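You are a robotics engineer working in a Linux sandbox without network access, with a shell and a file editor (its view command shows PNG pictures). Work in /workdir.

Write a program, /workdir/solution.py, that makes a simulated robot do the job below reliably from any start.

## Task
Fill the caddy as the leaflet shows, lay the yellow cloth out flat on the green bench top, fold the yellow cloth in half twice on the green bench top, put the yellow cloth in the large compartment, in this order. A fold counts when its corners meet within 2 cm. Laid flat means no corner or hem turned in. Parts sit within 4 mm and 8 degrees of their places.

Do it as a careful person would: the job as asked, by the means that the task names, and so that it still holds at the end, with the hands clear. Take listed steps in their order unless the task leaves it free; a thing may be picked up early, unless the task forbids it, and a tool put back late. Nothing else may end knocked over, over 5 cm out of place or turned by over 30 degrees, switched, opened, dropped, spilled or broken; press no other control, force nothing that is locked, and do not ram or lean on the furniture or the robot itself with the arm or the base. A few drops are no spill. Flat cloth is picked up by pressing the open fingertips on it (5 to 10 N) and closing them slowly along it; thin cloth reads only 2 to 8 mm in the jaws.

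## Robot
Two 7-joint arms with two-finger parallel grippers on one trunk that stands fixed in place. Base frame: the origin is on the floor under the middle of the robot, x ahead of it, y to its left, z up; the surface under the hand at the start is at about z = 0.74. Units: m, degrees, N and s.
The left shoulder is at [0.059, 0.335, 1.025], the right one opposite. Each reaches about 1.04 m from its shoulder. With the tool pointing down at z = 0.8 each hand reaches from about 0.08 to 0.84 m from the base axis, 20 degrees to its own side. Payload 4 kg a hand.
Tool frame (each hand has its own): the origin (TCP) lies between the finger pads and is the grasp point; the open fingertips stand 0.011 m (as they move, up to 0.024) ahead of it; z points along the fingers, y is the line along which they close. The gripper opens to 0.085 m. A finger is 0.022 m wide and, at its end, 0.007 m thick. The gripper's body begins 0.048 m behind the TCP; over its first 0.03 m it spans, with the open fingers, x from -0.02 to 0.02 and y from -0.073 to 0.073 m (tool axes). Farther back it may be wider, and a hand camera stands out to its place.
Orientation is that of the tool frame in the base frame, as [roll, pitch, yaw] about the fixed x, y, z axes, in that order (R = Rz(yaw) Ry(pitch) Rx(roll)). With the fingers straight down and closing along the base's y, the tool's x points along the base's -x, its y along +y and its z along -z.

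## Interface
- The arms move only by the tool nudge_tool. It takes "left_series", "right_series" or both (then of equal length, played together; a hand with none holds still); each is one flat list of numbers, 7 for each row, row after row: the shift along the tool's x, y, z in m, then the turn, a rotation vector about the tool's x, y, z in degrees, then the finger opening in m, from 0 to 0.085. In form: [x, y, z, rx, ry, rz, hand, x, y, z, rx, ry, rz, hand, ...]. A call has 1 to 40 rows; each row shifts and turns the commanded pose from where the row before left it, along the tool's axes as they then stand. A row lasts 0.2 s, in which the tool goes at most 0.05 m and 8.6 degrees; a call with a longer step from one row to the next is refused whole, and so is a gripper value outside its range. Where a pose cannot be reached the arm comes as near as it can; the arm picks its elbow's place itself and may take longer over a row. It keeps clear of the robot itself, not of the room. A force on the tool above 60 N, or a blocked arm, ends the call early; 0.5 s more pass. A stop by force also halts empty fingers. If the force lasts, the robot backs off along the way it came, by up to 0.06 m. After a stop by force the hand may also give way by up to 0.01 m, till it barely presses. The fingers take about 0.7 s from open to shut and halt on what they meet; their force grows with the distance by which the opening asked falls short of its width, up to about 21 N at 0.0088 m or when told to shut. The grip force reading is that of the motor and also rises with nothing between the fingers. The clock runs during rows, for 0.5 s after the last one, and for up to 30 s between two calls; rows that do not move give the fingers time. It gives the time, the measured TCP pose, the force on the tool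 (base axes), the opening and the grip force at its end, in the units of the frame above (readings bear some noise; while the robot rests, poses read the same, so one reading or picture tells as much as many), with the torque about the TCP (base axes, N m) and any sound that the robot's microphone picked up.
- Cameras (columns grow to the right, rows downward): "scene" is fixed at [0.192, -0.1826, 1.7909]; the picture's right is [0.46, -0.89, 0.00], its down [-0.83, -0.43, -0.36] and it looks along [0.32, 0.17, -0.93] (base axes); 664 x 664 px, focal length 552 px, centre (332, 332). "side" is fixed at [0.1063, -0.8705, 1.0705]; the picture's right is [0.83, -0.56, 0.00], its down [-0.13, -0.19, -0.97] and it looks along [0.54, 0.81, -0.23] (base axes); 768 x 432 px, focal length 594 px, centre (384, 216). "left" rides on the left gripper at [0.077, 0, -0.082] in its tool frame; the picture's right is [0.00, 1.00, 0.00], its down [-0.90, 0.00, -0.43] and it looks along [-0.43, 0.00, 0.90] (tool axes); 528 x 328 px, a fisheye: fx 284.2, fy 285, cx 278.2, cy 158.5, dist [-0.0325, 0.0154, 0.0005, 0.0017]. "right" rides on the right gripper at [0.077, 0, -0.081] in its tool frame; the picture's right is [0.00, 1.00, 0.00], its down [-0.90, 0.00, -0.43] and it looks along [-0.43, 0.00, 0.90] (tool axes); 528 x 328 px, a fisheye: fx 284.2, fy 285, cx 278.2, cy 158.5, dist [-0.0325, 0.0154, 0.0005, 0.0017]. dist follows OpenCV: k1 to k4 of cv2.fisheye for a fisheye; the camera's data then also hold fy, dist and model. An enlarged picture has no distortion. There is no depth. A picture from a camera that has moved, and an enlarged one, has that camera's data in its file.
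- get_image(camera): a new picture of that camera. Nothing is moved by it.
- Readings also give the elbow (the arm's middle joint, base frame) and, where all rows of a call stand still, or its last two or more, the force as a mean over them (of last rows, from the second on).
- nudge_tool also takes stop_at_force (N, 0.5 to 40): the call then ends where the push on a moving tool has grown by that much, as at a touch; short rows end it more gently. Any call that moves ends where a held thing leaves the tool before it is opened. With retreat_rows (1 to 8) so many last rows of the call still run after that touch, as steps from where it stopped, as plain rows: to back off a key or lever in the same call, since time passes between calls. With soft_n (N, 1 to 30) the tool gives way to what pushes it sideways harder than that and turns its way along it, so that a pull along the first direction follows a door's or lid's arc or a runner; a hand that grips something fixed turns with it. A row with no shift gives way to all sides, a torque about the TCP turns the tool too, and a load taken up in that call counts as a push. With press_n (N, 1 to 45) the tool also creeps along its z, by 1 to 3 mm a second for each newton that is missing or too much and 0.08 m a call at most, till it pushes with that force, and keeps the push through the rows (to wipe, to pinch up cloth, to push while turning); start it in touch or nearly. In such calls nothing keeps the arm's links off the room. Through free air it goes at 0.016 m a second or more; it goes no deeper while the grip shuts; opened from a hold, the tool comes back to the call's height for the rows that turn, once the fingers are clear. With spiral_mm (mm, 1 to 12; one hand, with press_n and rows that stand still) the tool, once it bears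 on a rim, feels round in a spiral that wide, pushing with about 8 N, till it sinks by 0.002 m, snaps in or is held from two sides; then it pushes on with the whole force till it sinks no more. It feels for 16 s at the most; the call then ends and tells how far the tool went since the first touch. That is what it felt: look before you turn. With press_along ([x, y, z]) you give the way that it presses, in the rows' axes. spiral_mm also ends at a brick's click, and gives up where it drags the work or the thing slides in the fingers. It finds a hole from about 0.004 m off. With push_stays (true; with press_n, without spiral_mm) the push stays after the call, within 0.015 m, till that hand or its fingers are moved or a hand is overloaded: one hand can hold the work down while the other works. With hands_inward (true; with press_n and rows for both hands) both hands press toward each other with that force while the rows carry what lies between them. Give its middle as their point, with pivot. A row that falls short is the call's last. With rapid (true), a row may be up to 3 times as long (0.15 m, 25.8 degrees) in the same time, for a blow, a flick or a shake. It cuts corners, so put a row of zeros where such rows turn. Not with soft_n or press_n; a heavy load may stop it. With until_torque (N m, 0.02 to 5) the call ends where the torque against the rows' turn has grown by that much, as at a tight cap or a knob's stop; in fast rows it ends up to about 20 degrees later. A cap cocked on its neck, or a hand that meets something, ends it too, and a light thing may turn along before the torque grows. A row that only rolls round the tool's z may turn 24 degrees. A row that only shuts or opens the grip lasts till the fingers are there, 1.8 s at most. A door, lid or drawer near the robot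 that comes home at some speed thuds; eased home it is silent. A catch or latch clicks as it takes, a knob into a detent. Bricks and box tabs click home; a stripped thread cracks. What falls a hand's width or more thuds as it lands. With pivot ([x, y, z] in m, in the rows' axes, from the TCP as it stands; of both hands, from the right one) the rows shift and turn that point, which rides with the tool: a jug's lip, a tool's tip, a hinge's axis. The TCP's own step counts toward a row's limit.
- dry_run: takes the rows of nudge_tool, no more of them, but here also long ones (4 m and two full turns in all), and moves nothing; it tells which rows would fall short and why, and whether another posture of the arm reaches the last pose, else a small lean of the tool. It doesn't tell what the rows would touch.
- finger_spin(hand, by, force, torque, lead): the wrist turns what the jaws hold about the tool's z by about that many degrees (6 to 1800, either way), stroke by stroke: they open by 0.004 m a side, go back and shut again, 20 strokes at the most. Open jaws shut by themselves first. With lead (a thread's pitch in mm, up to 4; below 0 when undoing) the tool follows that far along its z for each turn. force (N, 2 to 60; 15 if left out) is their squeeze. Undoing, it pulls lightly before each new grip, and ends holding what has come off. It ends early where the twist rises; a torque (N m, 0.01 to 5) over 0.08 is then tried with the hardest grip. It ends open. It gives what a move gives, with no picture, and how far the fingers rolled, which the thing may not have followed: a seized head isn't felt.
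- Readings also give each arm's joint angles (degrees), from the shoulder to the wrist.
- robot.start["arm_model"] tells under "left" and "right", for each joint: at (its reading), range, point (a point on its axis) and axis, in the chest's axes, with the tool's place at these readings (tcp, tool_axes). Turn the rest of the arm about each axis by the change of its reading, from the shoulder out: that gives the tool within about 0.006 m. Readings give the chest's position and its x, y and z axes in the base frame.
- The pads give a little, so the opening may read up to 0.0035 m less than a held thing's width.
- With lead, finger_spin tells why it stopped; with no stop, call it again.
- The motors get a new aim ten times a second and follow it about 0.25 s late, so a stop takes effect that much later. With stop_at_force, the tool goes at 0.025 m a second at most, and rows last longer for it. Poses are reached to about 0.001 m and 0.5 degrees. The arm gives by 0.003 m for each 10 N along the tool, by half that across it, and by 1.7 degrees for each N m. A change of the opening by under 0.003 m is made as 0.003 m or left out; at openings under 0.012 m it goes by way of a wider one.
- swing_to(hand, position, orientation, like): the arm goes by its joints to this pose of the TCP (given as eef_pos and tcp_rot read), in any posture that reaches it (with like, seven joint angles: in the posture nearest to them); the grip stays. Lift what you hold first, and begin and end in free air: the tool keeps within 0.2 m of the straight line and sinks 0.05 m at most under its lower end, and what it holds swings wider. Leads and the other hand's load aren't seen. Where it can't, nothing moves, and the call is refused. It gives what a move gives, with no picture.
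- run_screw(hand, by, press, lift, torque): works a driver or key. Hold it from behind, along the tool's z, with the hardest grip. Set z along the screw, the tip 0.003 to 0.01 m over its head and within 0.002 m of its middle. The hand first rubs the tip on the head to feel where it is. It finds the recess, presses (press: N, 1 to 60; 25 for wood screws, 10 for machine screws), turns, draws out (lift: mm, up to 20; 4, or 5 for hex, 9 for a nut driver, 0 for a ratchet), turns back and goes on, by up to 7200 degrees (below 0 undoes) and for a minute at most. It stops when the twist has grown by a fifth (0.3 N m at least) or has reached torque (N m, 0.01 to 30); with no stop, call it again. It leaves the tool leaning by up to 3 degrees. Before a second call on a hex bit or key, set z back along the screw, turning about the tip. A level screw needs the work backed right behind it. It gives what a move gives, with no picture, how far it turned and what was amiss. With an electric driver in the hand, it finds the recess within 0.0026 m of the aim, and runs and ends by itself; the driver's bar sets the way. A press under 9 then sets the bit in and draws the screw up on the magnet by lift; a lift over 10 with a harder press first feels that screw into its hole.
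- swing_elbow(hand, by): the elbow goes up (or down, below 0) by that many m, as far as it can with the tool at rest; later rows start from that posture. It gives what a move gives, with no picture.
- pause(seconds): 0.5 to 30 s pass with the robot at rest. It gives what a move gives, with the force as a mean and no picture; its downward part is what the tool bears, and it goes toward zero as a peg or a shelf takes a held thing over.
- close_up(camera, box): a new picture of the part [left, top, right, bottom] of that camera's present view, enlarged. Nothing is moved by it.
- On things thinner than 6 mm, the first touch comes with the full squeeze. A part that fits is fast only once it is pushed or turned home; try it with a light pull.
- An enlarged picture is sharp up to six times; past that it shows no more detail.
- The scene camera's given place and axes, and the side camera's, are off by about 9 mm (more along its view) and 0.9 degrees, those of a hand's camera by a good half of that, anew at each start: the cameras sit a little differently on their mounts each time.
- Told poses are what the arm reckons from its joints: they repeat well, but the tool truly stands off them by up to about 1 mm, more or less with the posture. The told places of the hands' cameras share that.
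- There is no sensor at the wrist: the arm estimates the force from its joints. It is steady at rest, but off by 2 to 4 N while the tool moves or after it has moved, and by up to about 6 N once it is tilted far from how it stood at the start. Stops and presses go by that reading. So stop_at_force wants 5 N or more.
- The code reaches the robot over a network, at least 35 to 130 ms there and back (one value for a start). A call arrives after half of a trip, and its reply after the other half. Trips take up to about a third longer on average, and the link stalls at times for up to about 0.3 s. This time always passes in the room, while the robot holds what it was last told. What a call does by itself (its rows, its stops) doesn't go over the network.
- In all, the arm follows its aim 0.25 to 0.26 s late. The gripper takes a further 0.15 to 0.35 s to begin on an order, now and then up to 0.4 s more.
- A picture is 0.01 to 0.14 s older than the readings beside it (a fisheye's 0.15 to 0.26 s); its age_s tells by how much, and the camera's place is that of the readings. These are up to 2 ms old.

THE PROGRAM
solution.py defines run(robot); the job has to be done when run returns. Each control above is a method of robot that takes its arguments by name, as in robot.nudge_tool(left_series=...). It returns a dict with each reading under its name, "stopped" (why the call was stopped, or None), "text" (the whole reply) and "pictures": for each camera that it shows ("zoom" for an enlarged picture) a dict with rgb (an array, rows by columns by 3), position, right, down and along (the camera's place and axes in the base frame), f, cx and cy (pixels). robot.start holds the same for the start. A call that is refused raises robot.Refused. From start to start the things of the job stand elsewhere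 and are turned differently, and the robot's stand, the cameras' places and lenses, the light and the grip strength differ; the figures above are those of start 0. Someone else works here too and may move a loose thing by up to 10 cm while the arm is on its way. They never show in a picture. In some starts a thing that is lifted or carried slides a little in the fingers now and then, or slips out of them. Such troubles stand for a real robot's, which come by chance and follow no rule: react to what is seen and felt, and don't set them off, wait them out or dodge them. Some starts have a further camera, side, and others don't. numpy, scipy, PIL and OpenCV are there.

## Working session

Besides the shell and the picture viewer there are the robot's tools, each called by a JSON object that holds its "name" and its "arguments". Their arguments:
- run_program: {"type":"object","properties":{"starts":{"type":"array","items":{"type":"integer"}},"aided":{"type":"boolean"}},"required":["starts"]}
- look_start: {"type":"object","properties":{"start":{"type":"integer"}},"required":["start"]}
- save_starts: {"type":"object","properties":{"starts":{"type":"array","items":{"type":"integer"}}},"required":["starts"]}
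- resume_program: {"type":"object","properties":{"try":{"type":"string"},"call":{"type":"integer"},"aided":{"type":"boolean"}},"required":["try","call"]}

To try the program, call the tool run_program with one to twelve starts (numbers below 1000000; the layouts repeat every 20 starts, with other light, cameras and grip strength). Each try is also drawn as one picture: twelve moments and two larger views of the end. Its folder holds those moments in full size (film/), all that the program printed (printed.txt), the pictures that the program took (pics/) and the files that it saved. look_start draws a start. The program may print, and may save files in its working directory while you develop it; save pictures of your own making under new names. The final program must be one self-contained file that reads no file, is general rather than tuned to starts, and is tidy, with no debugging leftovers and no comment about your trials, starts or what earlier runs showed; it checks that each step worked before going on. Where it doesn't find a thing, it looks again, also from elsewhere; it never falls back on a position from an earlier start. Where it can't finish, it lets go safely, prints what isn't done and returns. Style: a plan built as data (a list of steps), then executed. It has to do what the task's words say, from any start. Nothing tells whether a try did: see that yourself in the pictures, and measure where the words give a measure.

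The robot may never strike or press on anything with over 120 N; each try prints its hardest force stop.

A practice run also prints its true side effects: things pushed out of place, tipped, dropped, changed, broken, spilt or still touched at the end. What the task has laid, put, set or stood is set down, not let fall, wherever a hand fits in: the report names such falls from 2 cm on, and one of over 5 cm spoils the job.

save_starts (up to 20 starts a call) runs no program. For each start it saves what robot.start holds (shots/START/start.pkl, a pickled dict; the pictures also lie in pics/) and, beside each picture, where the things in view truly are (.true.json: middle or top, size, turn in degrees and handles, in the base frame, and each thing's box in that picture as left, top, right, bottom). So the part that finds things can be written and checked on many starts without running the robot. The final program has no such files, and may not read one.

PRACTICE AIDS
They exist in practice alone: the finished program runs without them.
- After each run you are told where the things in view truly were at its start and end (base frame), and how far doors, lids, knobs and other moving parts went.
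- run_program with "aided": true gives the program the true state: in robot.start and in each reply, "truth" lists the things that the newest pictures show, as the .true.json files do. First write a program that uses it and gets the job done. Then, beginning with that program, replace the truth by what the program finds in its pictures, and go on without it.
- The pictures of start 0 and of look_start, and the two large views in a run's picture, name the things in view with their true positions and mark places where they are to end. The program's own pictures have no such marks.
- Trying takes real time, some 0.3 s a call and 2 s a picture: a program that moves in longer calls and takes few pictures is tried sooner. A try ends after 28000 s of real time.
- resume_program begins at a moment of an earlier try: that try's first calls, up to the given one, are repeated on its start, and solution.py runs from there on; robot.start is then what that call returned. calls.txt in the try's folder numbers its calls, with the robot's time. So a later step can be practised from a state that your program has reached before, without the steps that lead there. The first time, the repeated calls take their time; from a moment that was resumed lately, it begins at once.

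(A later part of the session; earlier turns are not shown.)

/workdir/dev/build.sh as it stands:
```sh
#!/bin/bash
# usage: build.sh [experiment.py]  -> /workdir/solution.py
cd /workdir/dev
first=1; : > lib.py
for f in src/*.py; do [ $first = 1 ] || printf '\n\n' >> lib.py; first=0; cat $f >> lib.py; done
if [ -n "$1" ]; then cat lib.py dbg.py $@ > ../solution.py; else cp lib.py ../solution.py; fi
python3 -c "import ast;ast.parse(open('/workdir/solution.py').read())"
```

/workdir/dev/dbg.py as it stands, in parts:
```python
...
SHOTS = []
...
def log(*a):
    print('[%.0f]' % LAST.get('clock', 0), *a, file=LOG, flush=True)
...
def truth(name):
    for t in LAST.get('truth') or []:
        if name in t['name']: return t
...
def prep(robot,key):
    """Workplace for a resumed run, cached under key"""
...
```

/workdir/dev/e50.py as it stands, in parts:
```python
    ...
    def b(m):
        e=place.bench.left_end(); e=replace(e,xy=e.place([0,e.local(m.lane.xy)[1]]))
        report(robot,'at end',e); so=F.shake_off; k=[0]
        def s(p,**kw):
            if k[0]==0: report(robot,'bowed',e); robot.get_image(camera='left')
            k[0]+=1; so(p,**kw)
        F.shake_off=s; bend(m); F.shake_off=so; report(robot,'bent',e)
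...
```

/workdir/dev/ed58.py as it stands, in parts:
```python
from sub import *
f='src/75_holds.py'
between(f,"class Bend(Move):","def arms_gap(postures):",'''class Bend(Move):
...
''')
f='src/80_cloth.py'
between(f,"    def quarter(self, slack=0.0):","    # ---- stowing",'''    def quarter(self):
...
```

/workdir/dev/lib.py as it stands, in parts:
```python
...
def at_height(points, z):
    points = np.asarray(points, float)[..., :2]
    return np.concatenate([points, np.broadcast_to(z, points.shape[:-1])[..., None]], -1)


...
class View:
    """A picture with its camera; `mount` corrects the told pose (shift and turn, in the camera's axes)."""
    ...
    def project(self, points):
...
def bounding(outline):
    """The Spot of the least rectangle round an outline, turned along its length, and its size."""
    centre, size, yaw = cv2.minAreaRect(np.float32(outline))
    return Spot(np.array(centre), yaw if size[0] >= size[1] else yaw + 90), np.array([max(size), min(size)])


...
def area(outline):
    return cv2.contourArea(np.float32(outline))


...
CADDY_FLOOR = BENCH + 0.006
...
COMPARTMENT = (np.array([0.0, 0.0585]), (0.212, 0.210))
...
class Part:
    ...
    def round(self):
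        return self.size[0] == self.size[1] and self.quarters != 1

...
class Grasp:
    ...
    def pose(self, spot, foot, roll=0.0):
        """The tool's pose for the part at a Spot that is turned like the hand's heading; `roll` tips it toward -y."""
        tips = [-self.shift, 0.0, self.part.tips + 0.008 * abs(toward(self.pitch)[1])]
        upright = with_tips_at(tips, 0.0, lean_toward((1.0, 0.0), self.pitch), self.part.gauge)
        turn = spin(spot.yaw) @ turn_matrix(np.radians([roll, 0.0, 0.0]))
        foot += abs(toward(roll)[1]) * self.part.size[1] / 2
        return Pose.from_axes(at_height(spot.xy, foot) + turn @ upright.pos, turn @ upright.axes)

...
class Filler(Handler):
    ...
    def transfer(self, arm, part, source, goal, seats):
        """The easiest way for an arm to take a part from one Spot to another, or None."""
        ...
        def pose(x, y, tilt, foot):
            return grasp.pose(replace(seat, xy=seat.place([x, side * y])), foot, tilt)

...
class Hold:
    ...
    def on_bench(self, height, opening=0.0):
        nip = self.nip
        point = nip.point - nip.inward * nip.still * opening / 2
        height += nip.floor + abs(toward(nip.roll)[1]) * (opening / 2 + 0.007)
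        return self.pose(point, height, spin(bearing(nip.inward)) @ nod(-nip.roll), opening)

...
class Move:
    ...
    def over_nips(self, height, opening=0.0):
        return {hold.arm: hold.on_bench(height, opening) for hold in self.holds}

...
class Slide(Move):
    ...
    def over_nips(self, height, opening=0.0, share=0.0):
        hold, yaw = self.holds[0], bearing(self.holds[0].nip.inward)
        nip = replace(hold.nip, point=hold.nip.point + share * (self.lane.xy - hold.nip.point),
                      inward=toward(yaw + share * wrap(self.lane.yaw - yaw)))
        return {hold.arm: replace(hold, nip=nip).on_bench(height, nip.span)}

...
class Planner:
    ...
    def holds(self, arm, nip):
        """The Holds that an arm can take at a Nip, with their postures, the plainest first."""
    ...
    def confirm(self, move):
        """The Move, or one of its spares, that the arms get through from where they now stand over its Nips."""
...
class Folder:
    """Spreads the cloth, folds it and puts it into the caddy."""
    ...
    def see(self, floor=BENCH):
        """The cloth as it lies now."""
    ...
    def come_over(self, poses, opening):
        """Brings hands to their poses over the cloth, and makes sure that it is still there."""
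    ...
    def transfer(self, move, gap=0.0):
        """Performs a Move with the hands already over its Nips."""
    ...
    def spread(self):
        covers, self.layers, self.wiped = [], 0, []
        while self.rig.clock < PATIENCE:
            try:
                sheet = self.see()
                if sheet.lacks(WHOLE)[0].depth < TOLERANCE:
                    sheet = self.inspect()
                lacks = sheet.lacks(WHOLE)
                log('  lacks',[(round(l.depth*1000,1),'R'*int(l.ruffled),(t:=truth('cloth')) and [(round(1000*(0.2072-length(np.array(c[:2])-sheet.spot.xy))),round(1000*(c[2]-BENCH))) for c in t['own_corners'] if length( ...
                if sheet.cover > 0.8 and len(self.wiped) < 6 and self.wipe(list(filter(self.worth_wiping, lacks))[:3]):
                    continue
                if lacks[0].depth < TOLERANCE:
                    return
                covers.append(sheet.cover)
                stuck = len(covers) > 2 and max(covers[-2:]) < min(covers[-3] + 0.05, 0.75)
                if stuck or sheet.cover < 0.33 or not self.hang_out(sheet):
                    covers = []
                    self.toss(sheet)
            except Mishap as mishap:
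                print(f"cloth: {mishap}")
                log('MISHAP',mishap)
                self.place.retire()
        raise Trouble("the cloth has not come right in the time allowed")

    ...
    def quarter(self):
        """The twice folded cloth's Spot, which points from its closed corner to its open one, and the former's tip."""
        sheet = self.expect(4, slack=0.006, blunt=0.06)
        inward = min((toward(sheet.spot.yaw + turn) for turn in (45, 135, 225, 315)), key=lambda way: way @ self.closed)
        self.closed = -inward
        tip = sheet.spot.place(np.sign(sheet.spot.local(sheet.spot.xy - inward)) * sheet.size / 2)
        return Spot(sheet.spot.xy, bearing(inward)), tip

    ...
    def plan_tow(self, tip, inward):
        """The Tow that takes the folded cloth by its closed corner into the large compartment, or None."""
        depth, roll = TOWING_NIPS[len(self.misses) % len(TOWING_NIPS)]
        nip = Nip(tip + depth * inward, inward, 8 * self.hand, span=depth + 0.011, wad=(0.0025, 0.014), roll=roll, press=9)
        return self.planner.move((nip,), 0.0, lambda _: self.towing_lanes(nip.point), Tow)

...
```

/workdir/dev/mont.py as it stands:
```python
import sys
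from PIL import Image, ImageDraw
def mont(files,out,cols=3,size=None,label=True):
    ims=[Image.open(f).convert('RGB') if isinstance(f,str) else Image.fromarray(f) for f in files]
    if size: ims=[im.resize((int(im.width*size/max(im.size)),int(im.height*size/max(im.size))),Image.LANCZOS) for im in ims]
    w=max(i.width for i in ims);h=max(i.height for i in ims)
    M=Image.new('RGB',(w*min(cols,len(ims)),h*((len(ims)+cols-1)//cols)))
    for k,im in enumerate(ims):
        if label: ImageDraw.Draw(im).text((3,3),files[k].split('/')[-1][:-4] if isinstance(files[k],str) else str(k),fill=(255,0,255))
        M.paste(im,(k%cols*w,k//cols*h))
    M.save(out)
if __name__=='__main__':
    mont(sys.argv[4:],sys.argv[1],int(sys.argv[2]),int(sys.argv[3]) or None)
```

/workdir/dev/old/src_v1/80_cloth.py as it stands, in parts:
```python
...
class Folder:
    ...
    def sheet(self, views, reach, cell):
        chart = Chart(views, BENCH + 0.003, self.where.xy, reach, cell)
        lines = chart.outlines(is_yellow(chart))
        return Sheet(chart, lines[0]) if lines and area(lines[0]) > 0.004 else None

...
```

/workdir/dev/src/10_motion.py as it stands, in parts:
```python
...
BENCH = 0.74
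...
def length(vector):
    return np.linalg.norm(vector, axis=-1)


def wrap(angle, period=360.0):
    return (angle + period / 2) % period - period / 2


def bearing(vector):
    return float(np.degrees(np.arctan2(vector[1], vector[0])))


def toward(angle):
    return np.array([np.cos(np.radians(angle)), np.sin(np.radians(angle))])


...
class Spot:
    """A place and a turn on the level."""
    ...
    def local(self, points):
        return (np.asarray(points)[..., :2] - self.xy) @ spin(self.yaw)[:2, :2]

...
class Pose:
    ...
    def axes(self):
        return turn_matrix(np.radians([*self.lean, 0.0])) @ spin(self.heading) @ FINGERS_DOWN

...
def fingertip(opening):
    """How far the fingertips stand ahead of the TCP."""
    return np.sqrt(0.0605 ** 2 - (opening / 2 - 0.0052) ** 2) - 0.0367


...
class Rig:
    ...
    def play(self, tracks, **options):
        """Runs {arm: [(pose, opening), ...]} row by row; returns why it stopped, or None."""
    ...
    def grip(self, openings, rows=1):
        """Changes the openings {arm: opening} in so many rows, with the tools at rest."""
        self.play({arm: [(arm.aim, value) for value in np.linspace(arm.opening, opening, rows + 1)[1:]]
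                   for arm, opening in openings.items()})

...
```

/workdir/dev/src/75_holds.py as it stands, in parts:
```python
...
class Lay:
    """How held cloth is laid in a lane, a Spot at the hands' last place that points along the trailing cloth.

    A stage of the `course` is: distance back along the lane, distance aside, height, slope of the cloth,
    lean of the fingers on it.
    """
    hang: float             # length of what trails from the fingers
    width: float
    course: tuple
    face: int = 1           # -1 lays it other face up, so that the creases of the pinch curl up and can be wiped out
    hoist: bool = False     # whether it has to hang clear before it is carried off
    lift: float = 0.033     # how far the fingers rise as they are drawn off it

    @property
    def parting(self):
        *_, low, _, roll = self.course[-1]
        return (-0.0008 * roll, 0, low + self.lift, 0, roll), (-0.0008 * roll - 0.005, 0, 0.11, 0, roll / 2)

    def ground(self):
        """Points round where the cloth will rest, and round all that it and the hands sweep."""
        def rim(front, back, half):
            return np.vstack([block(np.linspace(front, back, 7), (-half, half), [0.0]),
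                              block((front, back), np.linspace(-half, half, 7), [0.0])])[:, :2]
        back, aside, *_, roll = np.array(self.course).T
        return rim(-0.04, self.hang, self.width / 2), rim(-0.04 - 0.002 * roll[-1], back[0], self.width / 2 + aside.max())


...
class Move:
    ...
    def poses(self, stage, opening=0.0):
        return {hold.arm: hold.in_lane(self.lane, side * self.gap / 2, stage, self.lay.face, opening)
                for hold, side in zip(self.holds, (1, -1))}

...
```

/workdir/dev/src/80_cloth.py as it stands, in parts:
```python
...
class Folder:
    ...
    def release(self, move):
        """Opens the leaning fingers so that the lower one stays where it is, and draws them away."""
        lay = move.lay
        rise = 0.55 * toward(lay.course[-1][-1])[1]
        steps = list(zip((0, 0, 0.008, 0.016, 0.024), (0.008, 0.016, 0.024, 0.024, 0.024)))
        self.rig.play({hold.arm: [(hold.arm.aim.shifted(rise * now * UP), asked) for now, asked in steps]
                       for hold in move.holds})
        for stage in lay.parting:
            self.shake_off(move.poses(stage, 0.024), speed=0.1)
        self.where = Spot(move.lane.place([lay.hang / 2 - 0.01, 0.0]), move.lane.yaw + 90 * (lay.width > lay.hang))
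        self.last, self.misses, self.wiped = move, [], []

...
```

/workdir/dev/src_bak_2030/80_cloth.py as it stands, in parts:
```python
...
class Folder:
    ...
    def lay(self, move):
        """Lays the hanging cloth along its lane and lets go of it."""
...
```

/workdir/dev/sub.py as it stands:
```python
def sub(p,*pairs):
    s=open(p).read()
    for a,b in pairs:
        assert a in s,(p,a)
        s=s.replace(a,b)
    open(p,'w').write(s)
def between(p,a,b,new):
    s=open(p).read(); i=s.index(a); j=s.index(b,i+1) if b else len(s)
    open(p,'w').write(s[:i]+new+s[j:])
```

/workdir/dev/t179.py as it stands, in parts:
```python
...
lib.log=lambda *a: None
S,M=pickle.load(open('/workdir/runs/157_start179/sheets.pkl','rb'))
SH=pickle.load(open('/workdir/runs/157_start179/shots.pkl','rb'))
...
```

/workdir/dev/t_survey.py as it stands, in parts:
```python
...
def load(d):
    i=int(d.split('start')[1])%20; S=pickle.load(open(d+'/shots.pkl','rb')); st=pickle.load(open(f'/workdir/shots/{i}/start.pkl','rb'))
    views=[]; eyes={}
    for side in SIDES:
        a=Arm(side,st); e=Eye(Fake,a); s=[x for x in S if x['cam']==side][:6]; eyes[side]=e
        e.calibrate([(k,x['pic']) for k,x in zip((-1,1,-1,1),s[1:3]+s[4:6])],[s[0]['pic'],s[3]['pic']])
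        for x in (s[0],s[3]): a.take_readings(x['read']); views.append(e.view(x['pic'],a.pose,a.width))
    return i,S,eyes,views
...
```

View /workdir/my/a.png

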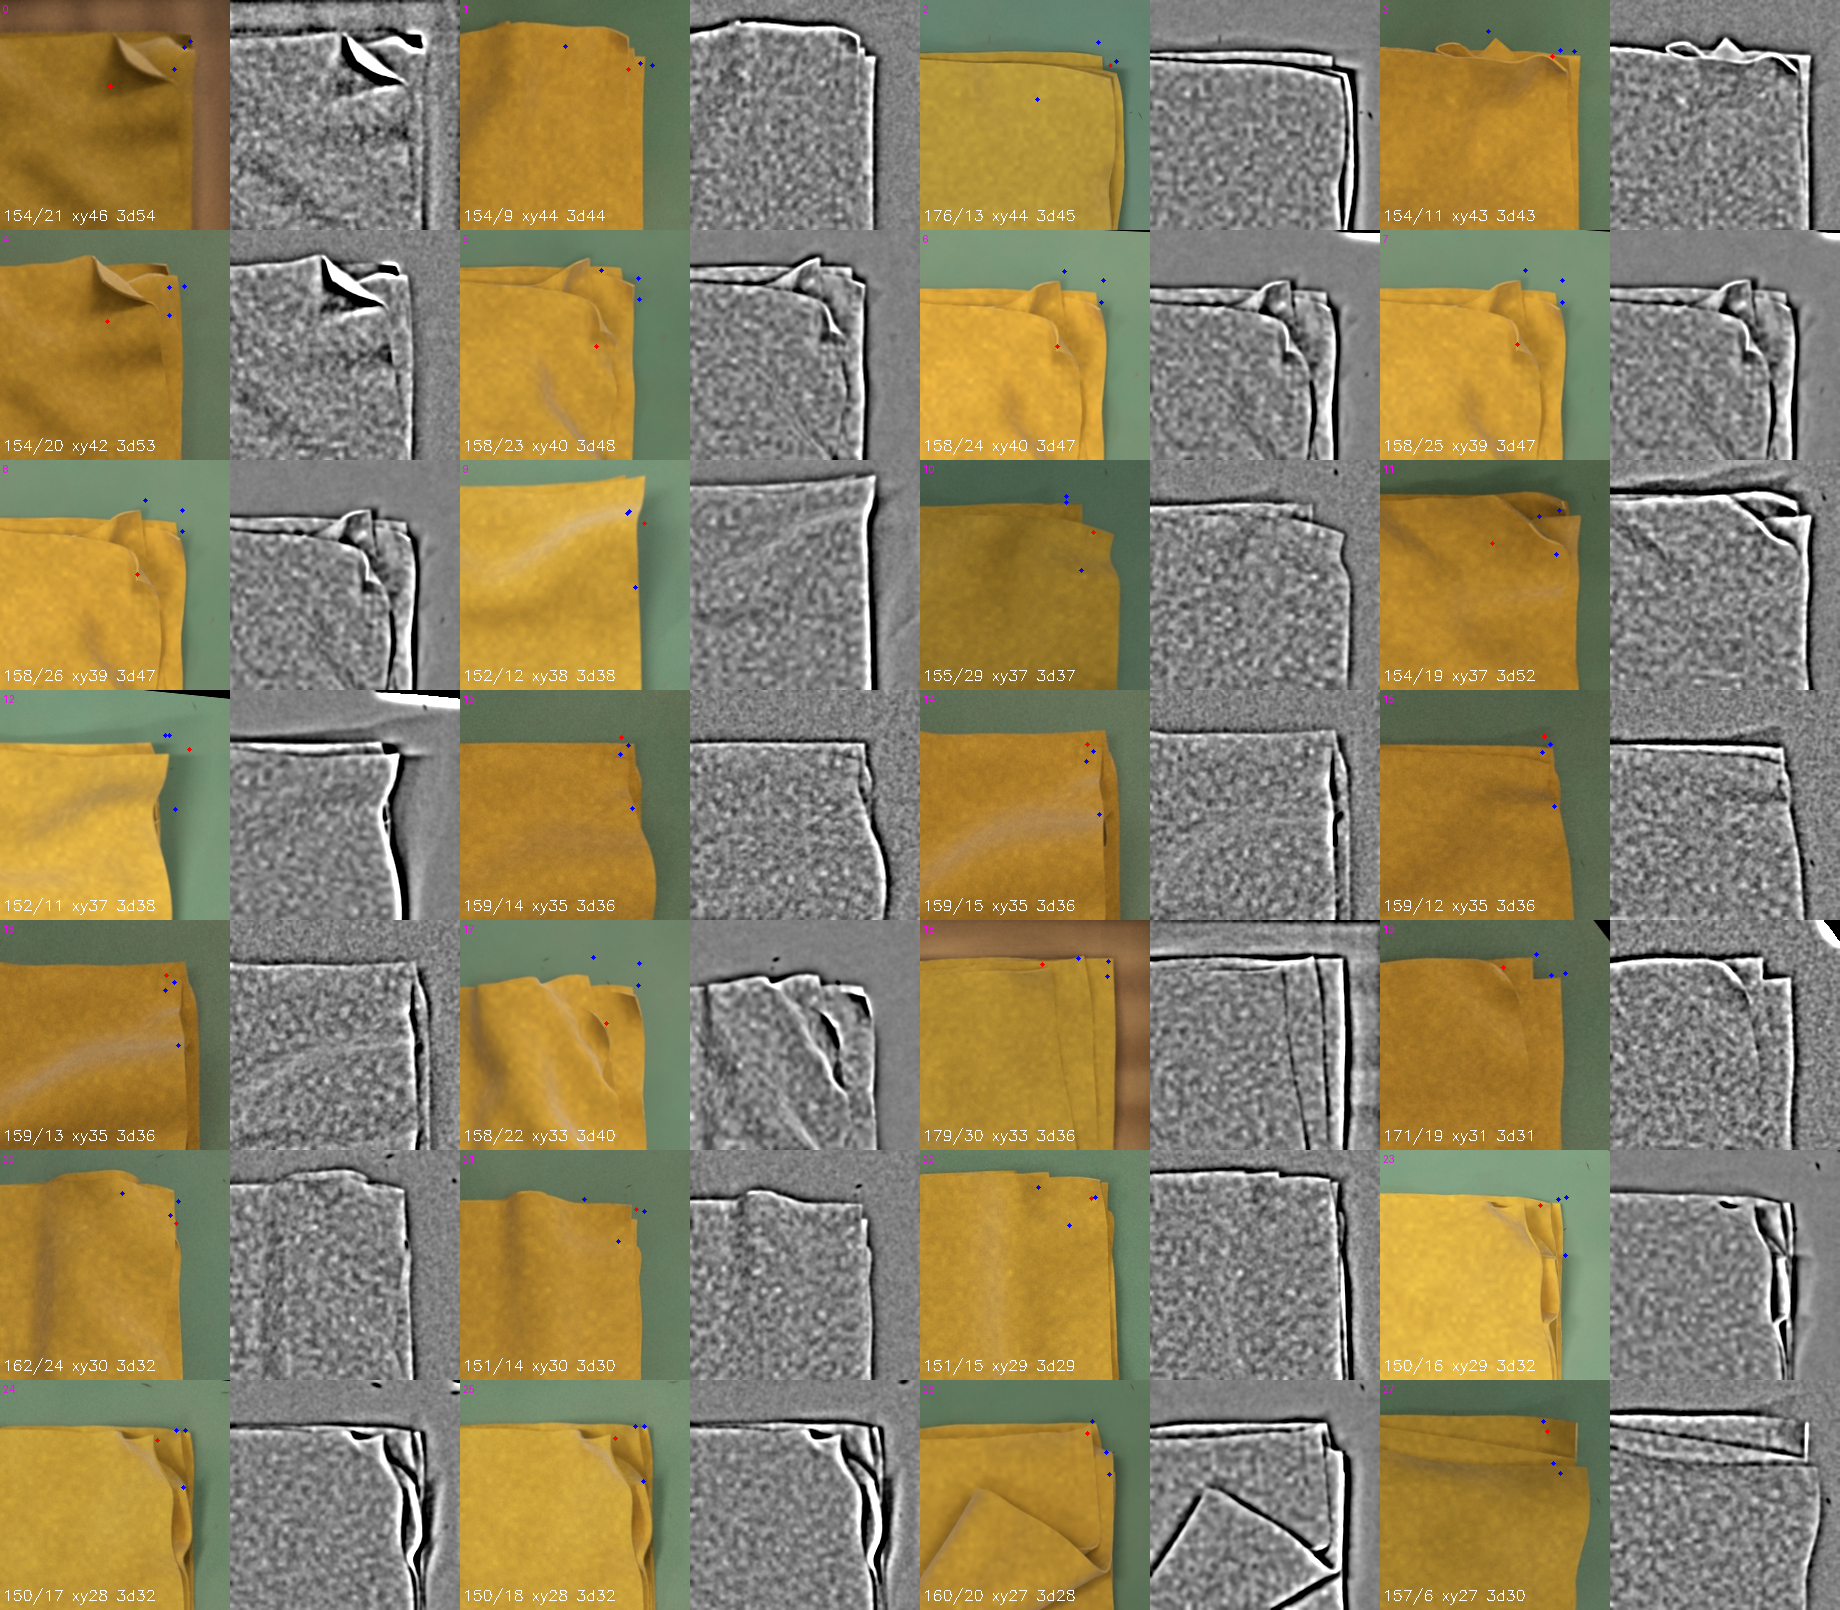

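```bash
cd /workdir/dev; cat > ed59.py <<'E'
from sub import *
sub('src/75_holds.py',('''    lift: float = 0.033     # how far the fingers rise as they are drawn off it
''','''    lift: float = 0.033     # how far the fingers rise as they are drawn off it
    opening: float = 0.024  # how far they open to let it go
'''))
sub('src/80_cloth.py',('''        steps = list(zip((0, 0, 0.008, 0.016, 0.024), (0.008, 0.016, 0.024, 0.024, 0.024)))
''','''        steps = lay.opening / 3 * np.array([(0, 1), (0, 2), (1, 3), (2, 3), (3, 3)])
'''),('move.poses(stage, 0.024), speed=0.1)','move.poses(stage, lay.opening), speed=0.1)'))
E
python3 ed59.py && ./build.sh e55.py && cd /tmp && python3 -c "import runpy;runpy.run_path('/workdir/solution.py')" && echo ok
```

```text
ok
```

{"name": "resume_program", "arguments": {"try": "151_start154", "call": 334, "aided": true}}

```text
start 154: the program ran to its end; ended at 835 s after 24 calls; force stops 0; side effects: none; picture: runs/160_start154/film.png
truly, at the start (base frame, m): wooden caddy middle [0.56, -0.269, 0.755], turned -118.0 degrees; divider middle [0.44, 0.359, 0.758], turned -98.0 degrees; cream shoe brush middle [0.553, 0.068, 0.759], turned 125.0 degrees; black shoe brush middle [0.518, 0.298, 0.759], turned -97.0 degrees; round dauber middle [0.484, 0.185, 0.758], turned 17.0 degrees; red wax tin middle [0.378, 0.358, 0.752], turned -162.0 degrees; yellow cloth middle [0.746, 0.346, 0.76], its own corners [[0.718, 0.352, 0.741], [0.755, 0.258, 0.742], [0.758, 0.422, 0.744], [0.704, 0.443, 0.742]], 26% lying open; green bench top top [0.68, 0.0, 0.74], turned -90.0 degrees; large compartment top [0.612, -0.297, 0.746], turned -118.0 degrees
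truly, at the end (base frame, m): wooden caddy middle [0.558, -0.268, 0.755], turned -118.0 degrees; divider middle [0.512, -0.242, 0.764], turned -118.0 degrees; cream shoe brush middle [0.493, -0.201, 0.765], turned 62.0 degrees; black shoe brush middle [0.448, -0.177, 0.765], turned -118.0 degrees; round dauber middle [0.448, -0.287, 0.764], turned -11.0 degrees; red wax tin middle [0.404, -0.263, 0.758], turned -168.0 degrees; yellow cloth middle [0.598, -0.301, 0.753], its own corners [[0.548, -0.218, 0.751], [0.558, -0.204, 0.747], [0.542, -0.237, 0.771], [0.53, -0.231, 0.747]], 26% lying open; green bench top top [0.68, 0.0, 0.74], turned -90.0 degrees; large compartment top [0.61, -0.295, 0.746], turned -118.0 degrees
```

```bash
cd /workdir; cat runs/160_start154/log.txt | cut -c1-220; cd dev; python3 -c "
import pickle
from mont import mont
S=pickle.load(open('/workdir/runs/160_start154/shots.pkl','rb'))
mont([s['pic']['rgb'] for s in S[1:]],'/workdir/my/b.png',4,420)"
```

```text
[795] SEE 0 cover 0.26 size [155. 152.] lacks [204, 151, 149, 142]  | open 0.26 top 0.767 d 6 31 28 11 26 16
[795] expect 4 [155. 152.] lack 4 fill 1.111
[795] move [('right', 1, 0, [0.611, 0.044])] 0.0 [ 0.6329 -0.3691] 477 face 1
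[806]   astray 0
[806] before [[-4, 5, 3], [0, 0, 1], [-9, 13, 27], [0, 16, 1]] xy 16 3d 30 top 27 shot 4 call 8
[816]   gathered [0.003] [0.003]
[817]   lifted [] [0.003]
[817] pinched [[-3, 5, 3], [0, 0, 1], [-9, 17, 25], [1, 18, 1]] xy 19 3d 30 top 73 shot 7 call 15
[827]   laid [0.003] [ 0. -2. -0.]
[832] stowed [[-6, 16, 11], [0, 0, 7], [-18, 32, 31], [-7, 38, 7]] xy 38 3d 43 top 31 shot 8 call 21
[835] SEE 1 cover 0.29 size [178. 169.] lacks [205, 163, 137, 132]  | open 0.26 top 0.771 d 18 44 27 23 28 39
[835] rel 13.001003663702733 [ 0.0139 -0.0125] hand 1
```

View /workdir/my/b.png

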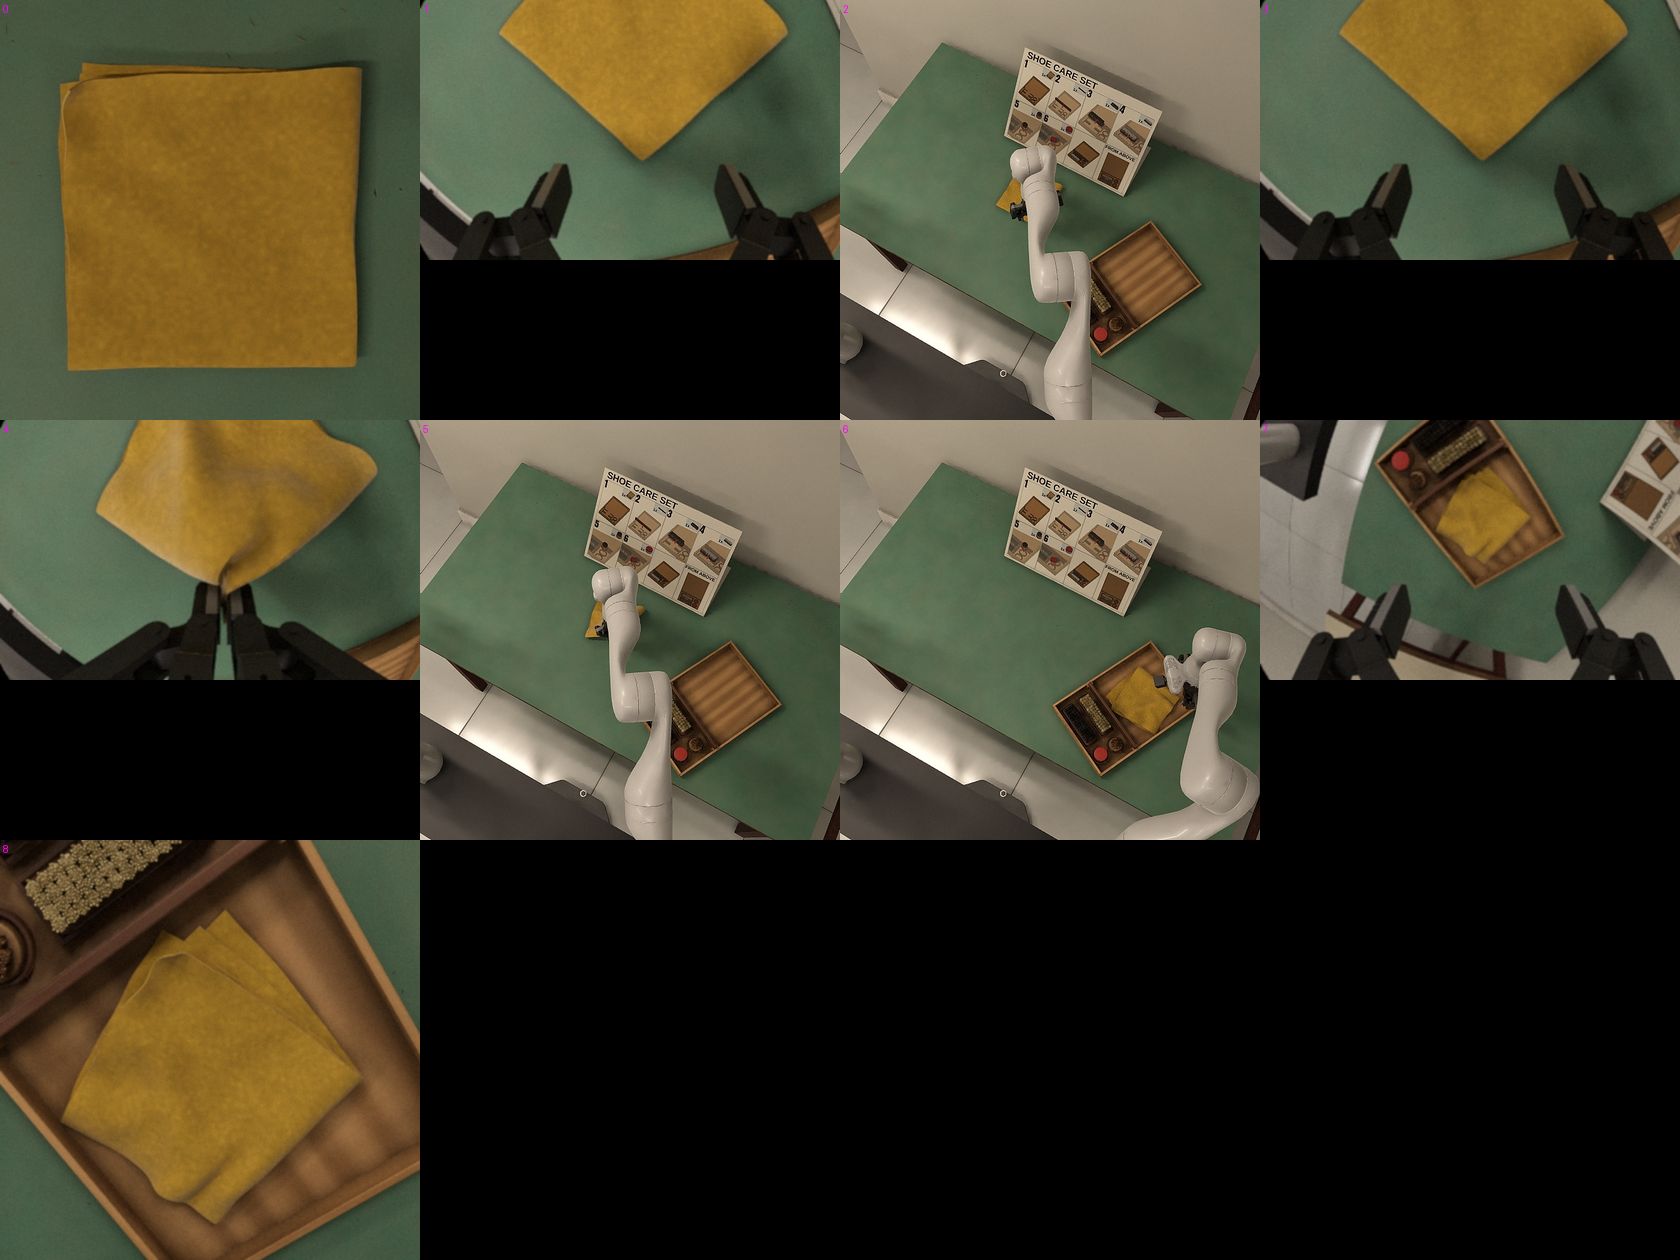

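```bash
cd /workdir/dev; cp src_bak_0650/* src/; cat > e56.py <<'E'
def report(robot,tag):
    robot.get_image(camera='scene'); t=truth('cloth')
    if t is None: log(tag,'unseen'); return
    c=np.array(t['own_corners']); lane=Spot(c[1,:2],bearing(c[:,:2].mean(0)-np.array(t['centre'][:2]))); q=np.int32(np.round(1000*np.c_[lane.local(c),c[:,2]-BENCH]))
    log(tag,q.tolist(),'xy',int(max(length((p-r)[:2]) for p in q for r in q)),'3d',int(max(length(p-r) for p in q for r in q)),'top',round(1000*(t['top_z']-BENCH)),'shot',len(SHOTS),'call',robot.n)
TOWING_NIPS=((0.04,10),)
@exp
def run(robot):
    place=prep(robot,'154'); F=Folder(place); F.where=Spot(np.array([0.67,0.1]),90.0); F.closed=toward(225); F.hand=1; F.layers=4
    spot,tip=F.quarter(); m=F.plan_tow(tip,toward(spot.yaw)); h=m.holds[0]; arm=h.arm
    F.layers=0
    def z(): return round(1000*((arm.pose.pos+fingertip(arm.width)*arm.pose.axes[:,2])[2]-BENCH),1)
    for k,d in enumerate((-0.03,0.04)):
        g=replace(h,nip=replace(h.nip,point=tip+d*toward(spot.yaw),roll=0))
        if not k: F.come_over({arm:g.on_bench(0.04)},0.0)
        F.run({arm:g.on_bench(0.03)}); F.run({arm:g.on_bench(0.008)},speed=0.1)
        F.rig.play({arm:[(g.on_bench(0.008),0.0)]*10},press_n=9); log('pressed',d,z(),arm.force,arm.width)
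        F.run({arm:g.on_bench(0.04)})
    F.rig.grip({arm:h.nip.span},4); F.run(m.over_nips(0.04,h.nip.span))
    p=F.pinch
    def pinch(m):
        report(robot,'before'); p(m); robot.get_image(camera=m.holds[0].arm.side)
    F.pinch=pinch
    F.transfer(F.planner.confirm(m))
    report(robot,'stowed'); log('rel',wrap(F.see(CADDY_FLOOR).spot.yaw-place.bench.caddy.yaw,90),place.bench.caddy.local(F.sheet.spot.xy)-COMPARTMENT[0],'hand',F.hand)
E
./build.sh e56.py; sed -n '/^class Rig/,$p' src/10_motion.py
```

```text
class Rig:
    """The robot's controls, in base-frame poses."""

    def __init__(self, robot):
        self.robot = robot
        self.arms = {side: Arm(side, robot.start) for side in SIDES}
        self.left, self.right = self.arms["left"], self.arms["right"]
        self.clock = 0.0

    def other(self, arm):
        return self.right if arm is self.left else self.left

    def call(self, control, **arguments):
        try:
            reply = getattr(self.robot, control)(**arguments)
        except self.robot.Refused as refusal:
            for arm in self.arms.values():
                arm.aim = arm.pose
            raise Mishap(f"a move was refused ({refusal})") from refusal
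        for arm in self.arms.values():
            arm.take_readings(reply)
        self.clock = reply.get("clock", self.clock)
        return reply

    def rest(self, seconds=0.5):
        self.call("pause", seconds=seconds)

    def play(self, tracks, **options):
        """Runs {arm: [(pose, opening), ...]} row by row; returns why it stopped, or None."""
        total = len(next(iter(tracks.values())))
        size = int(np.ceil(total / np.ceil(total / 40)))
        for first in range(0, total, size):
            series = {}
            for arm, track in tracks.items():
                series[f"{arm.side}_series"] = as_rows(arm.aim, track[first:first + size])
                arm.aim, arm.opening = track[first:first + size][-1]
            stopped = self.call("nudge_tool", **series, **options)["stopped"]
            for arm in tracks:
                off = np.degrees(length(turn_vector(arm.aim.axes.T @ arm.pose.axes)))
                if stopped or "press_n" in options or length(arm.aim.pos - arm.pose.pos) > 0.008 or off > 3:
                    arm.aim = arm.pose
            if stopped:
                return stopped
        return None

    def gets_through(self, keys):
        """Whether the robot itself sees nothing against running the hands through [{arm: pose}, ...]."""
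        series = {f"{arm.side}_series": as_rows(arm.aim, [(poses[arm], 0.0) for poses in keys]) for arm in keys[0]}
        try:
            log('  dry',t:=self.robot.dry_run(**series)["text"]); return "fall short" not in t
            return "fall short" not in self.robot.dry_run(**series)["text"]
        except self.robot.Refused:
            log('  dry refused')
            return True

    def move(self, routes, speed=0.2, openings=None, still=0, short=False, **options):
        """Moves {arm: [poses]} along straight legs, the arms in step; returns why it stopped, or None.

        Unless `short`, a hand turns the long way round where its wrist needs that.
        """
        openings = {arm: (openings or {}).get(arm, arm.opening) for arm in routes}
        tracks = {arm: [] for arm in routes}
        last = {arm: (arm.aim, arm.joints) for arm in routes}
        for goals in zip(*routes.values()):
            legs = {}
            for arm, goal in zip(routes, goals):
                start, joints = last[arm]
                last[arm] = arm.wind(joints, start, goal, short)
                if last[arm][0] is None:
                    log('  unreachable?',arm.side,goal.pos,round(goal.heading),goal.lean.round())
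                    last[arm] = replace(goal, heading=start.heading + wrap(goal.heading - start.heading)), joints
                legs[arm] = (start, last[arm][0])
            count = max(rows_needed(start, goal, speed) for start, goal in legs.values())
            for arm, (start, goal) in legs.items():
                tracks[arm] += [(start.blend(goal, share), openings[arm]) for share in eased(count)]
        for track in tracks.values():
            track += track[-1:] * still
        return self.play(tracks, **options)

    def go(self, arm, *poses, opening=None, **options):
        return self.move({arm: poses}, openings=None if opening is None else {arm: opening}, **options)

    def grip(self, openings, rows=1):
        """Changes the openings {arm: opening} in so many rows, with the tools at rest."""
        self.play({arm: [(arm.aim, value) for value in np.linspace(arm.opening, opening, rows + 1)[1:]]
                   for arm, opening in openings.items()})

    def feel(self, arm, goal, expected):
        """Moves toward a goal till the tool touches; a touch above the height expected is felt for once more."""
        for _ in range(2):
            touched = self.go(arm, goal, speed=0.03, stop_at_force=7)
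            if not touched or arm.pose.pos[2] < expected + 0.002:
                break
        return bool(touched)

    def bear_down(self, arm, poses, newtons):
        """Runs through poses, one a row, while pressing straight down."""
        down = [float(value) for value in -arm.aim.axes[2]]
        self.play({arm: [(pose, arm.opening) for pose in poses]}, press_n=newtons, press_along=down)

    def swing(self, arm, pose, joints):
        """Goes by the joints to a pose, in the posture given."""
        angles = Rotation.from_matrix(pose.axes).as_euler("xyz", degrees=True)
        reply = self.call("swing_to", hand=arm.side, position=[float(v) for v in pose.pos],
                          orientation=[float(v) for v in angles], like=[float(v) for v in np.degrees(joints)])
        arm.aim = arm.pose if reply["stopped"] or length(arm.pose.pos - pose.pos) > 0.008 else pose
        return reply["stopped"]

    def travel(self, arm, goal, height, **options):
        """Rises to a height, crosses over and comes down to the goal."""
        route = next(filter(arm.can_run, arm.routes(goal, height)), None)
        if route is None:
            raise Mishap(f"the {arm.side} arm finds no way to {np.round(goal.pos, 3)}")
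        return self.go(arm, *route, **options)

    def trim(self, arm, goal):
        """Takes out what the measured pose is off from the goal."""
        for _ in range(3):
            shift, turn = goal.pos - arm.pose.pos, goal.axes @ arm.pose.axes.T
            if length(shift) < 4e-4 and length(turn_vector(turn)) < np.radians(0.15):
                break
            aim = Pose.from_axes(arm.aim.pos + 0.8 * shift, turn_matrix(0.8 * turn_vector(turn)) @ arm.aim.axes)
            self.play({arm: [(aim, arm.opening)] * 2})
```

{"name": "resume_program", "arguments": {"try": "151_start154", "call": 334, "aided": true}}

```text
start 154: the program ran to its end; ended at 851 s after 31 calls; force stops 0; side effects: none; picture: runs/161_start154/film.png
truly, at the start (base frame, m): wooden caddy middle [0.56, -0.269, 0.755], turned -118.0 degrees; divider middle [0.44, 0.359, 0.758], turned -98.0 degrees; cream shoe brush middle [0.553, 0.068, 0.759], turned 125.0 degrees; black shoe brush middle [0.518, 0.298, 0.759], turned -97.0 degrees; round dauber middle [0.484, 0.185, 0.758], turned 17.0 degrees; red wax tin middle [0.378, 0.358, 0.752], turned -162.0 degrees; yellow cloth middle [0.746, 0.346, 0.76], its own corners [[0.718, 0.352, 0.741], [0.755, 0.258, 0.742], [0.758, 0.422, 0.744], [0.704, 0.443, 0.742]], 26% lying open; green bench top top [0.68, 0.0, 0.74], turned -90.0 degrees; large compartment top [0.612, -0.297, 0.746], turned -118.0 degrees
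truly, at the end (base frame, m): wooden caddy middle [0.558, -0.268, 0.755], turned -118.0 degrees; divider middle [0.512, -0.242, 0.764], turned -118.0 degrees; cream shoe brush middle [0.493, -0.201, 0.765], turned 62.0 degrees; black shoe brush middle [0.448, -0.177, 0.765], turned -118.0 degrees; round dauber middle [0.448, -0.287, 0.764], turned -11.0 degrees; red wax tin middle [0.404, -0.263, 0.758], turned -168.0 degrees; yellow cloth middle [0.627, -0.284, 0.75], its own corners [[0.621, -0.187, 0.751], [0.624, -0.184, 0.747], [0.611, -0.199, 0.772], [0.605, -0.188, 0.747]], 27% lying open; green bench top top [0.68, 0.0, 0.74], turned -90.0 degrees; large compartment top [0.61, -0.295, 0.746], turned -118.0 degrees
```

```bash
cd /workdir; cat runs/161_start154/log.txt | cut -c1-220; cd dev; python3 -c "
import pickle
from mont import mont
S=pickle.load(open('/workdir/runs/161_start154/shots.pkl','rb'))
mont([S[i]['pic']['rgb'] for i in (3,-1)],'/workdir/my/b.png',2,528)"
```

```text
[795] SEE 0 cover 0.26 size [155. 152.] lacks [209, 153, 150, 143]  | open 0.26 top 0.767 d 6 31 28 11 26 16
[795] expect 4 [155. 152.] lack 4 fill 1.112
[812] pressed -0.03 -0.5 [-2.34 -1.86  6.68] 0.0
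[818] pressed 0.04 2.6 [-1.38 -1.49  7.83] 0.0
[822] before [[-4, 5, 3], [0, 0, 1], [-9, 13, 27], [0, 15, 1]] xy 15 3d 30 top 27 shot 3 call 17
[829]   gathered [0.0057] [0.0057]
[830]   lifted [] [0.0057]
[841]   laid [0.0042] [-0. -1.  5.]
[845] stowed [[-3, 3, 11], [0, 0, 7], [-13, 15, 32], [-2, 19, 7]] xy 19 3d 31 top 32 shot 5 call 28
[850] SEE 1 cover 0.30 size [175. 163.] lacks [195, 147, 134, 135]  | open 0.27 top 0.772 d 6 32 28 17 26 19
[850] rel -8.09032018883633 [-0.0151  0.016 ] hand 1
```

View /workdir/my/b.png

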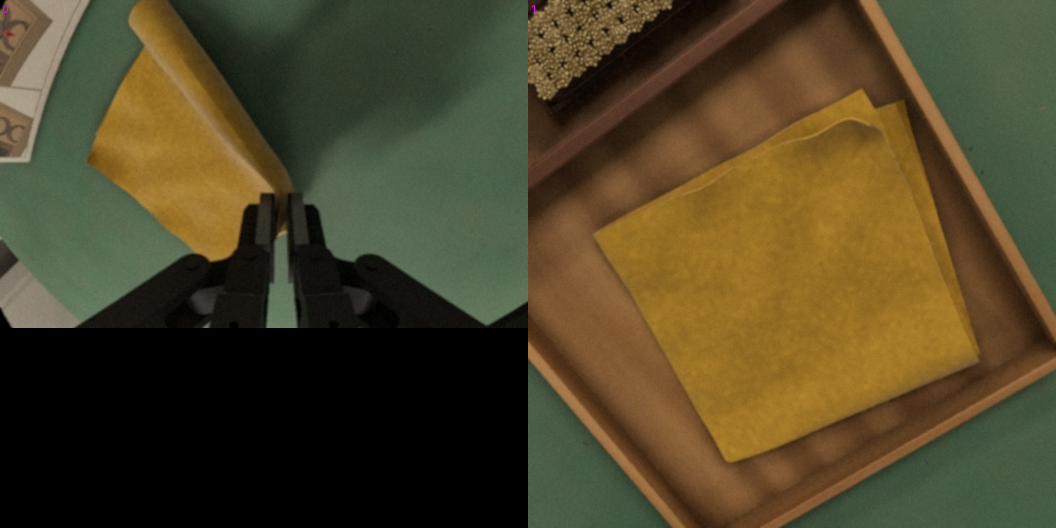

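```bash
cd /workdir/dev; cat > t_cad.py <<'E'
import pickle,glob,numpy as np,sys,cv2
from lib import *
from mont import mont
out=[]
for d in sorted(sum((glob.glob('/workdir/runs/'+a) for a in ('150*','157*','158*','161*','145_start149','145_start15[0-3]')),[])):
    try: S,M=pickle.load(open(d+'/sheets.pkl','rb')); SH=pickle.load(open(d+'/shots.pkl','rb'))
    except Exception: continue
    for i,s in enumerate(S):
        t=s['truth']
        if not t: continue
        c=np.array(t['own_corners']); sp,size=bounding(s['line'])
        xy=max(length((p-r)[:2]) for p in c for r in c)
        if not (0.135<size.min() and size.max()<0.185) or xy>0.05 or c[:,2].min()<0.7455: continue
        im=np.ascontiguousarray(SH[s['n']-1]['pic']['rgb']); v=View(SH[s['n']-1]['pic'])
        k=320/max(im.shape); im=cv2.resize(im,None,fx=k,fy=k,interpolation=cv2.INTER_AREA)
        cv2.polylines(im,[np.int32(v.project(at_height(s['line'],0.749))*k)],True,(0,255,255),1)
        cv2.putText(im,'%s/%d xy%d %s %.2f'%(d[-3:],i,xy*1000,np.int32((size*1000).round()),area(s['line'])/size.prod()),(2,25),0,0.55,(255,255,255),2)
        out.append((xy,im))
out.sort(key=lambda o:o[0]); mont([o[1] for o in out],'/workdir/my/a.png',6,320)
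E
python3 t_cad.py
```

```text
(no output)
```

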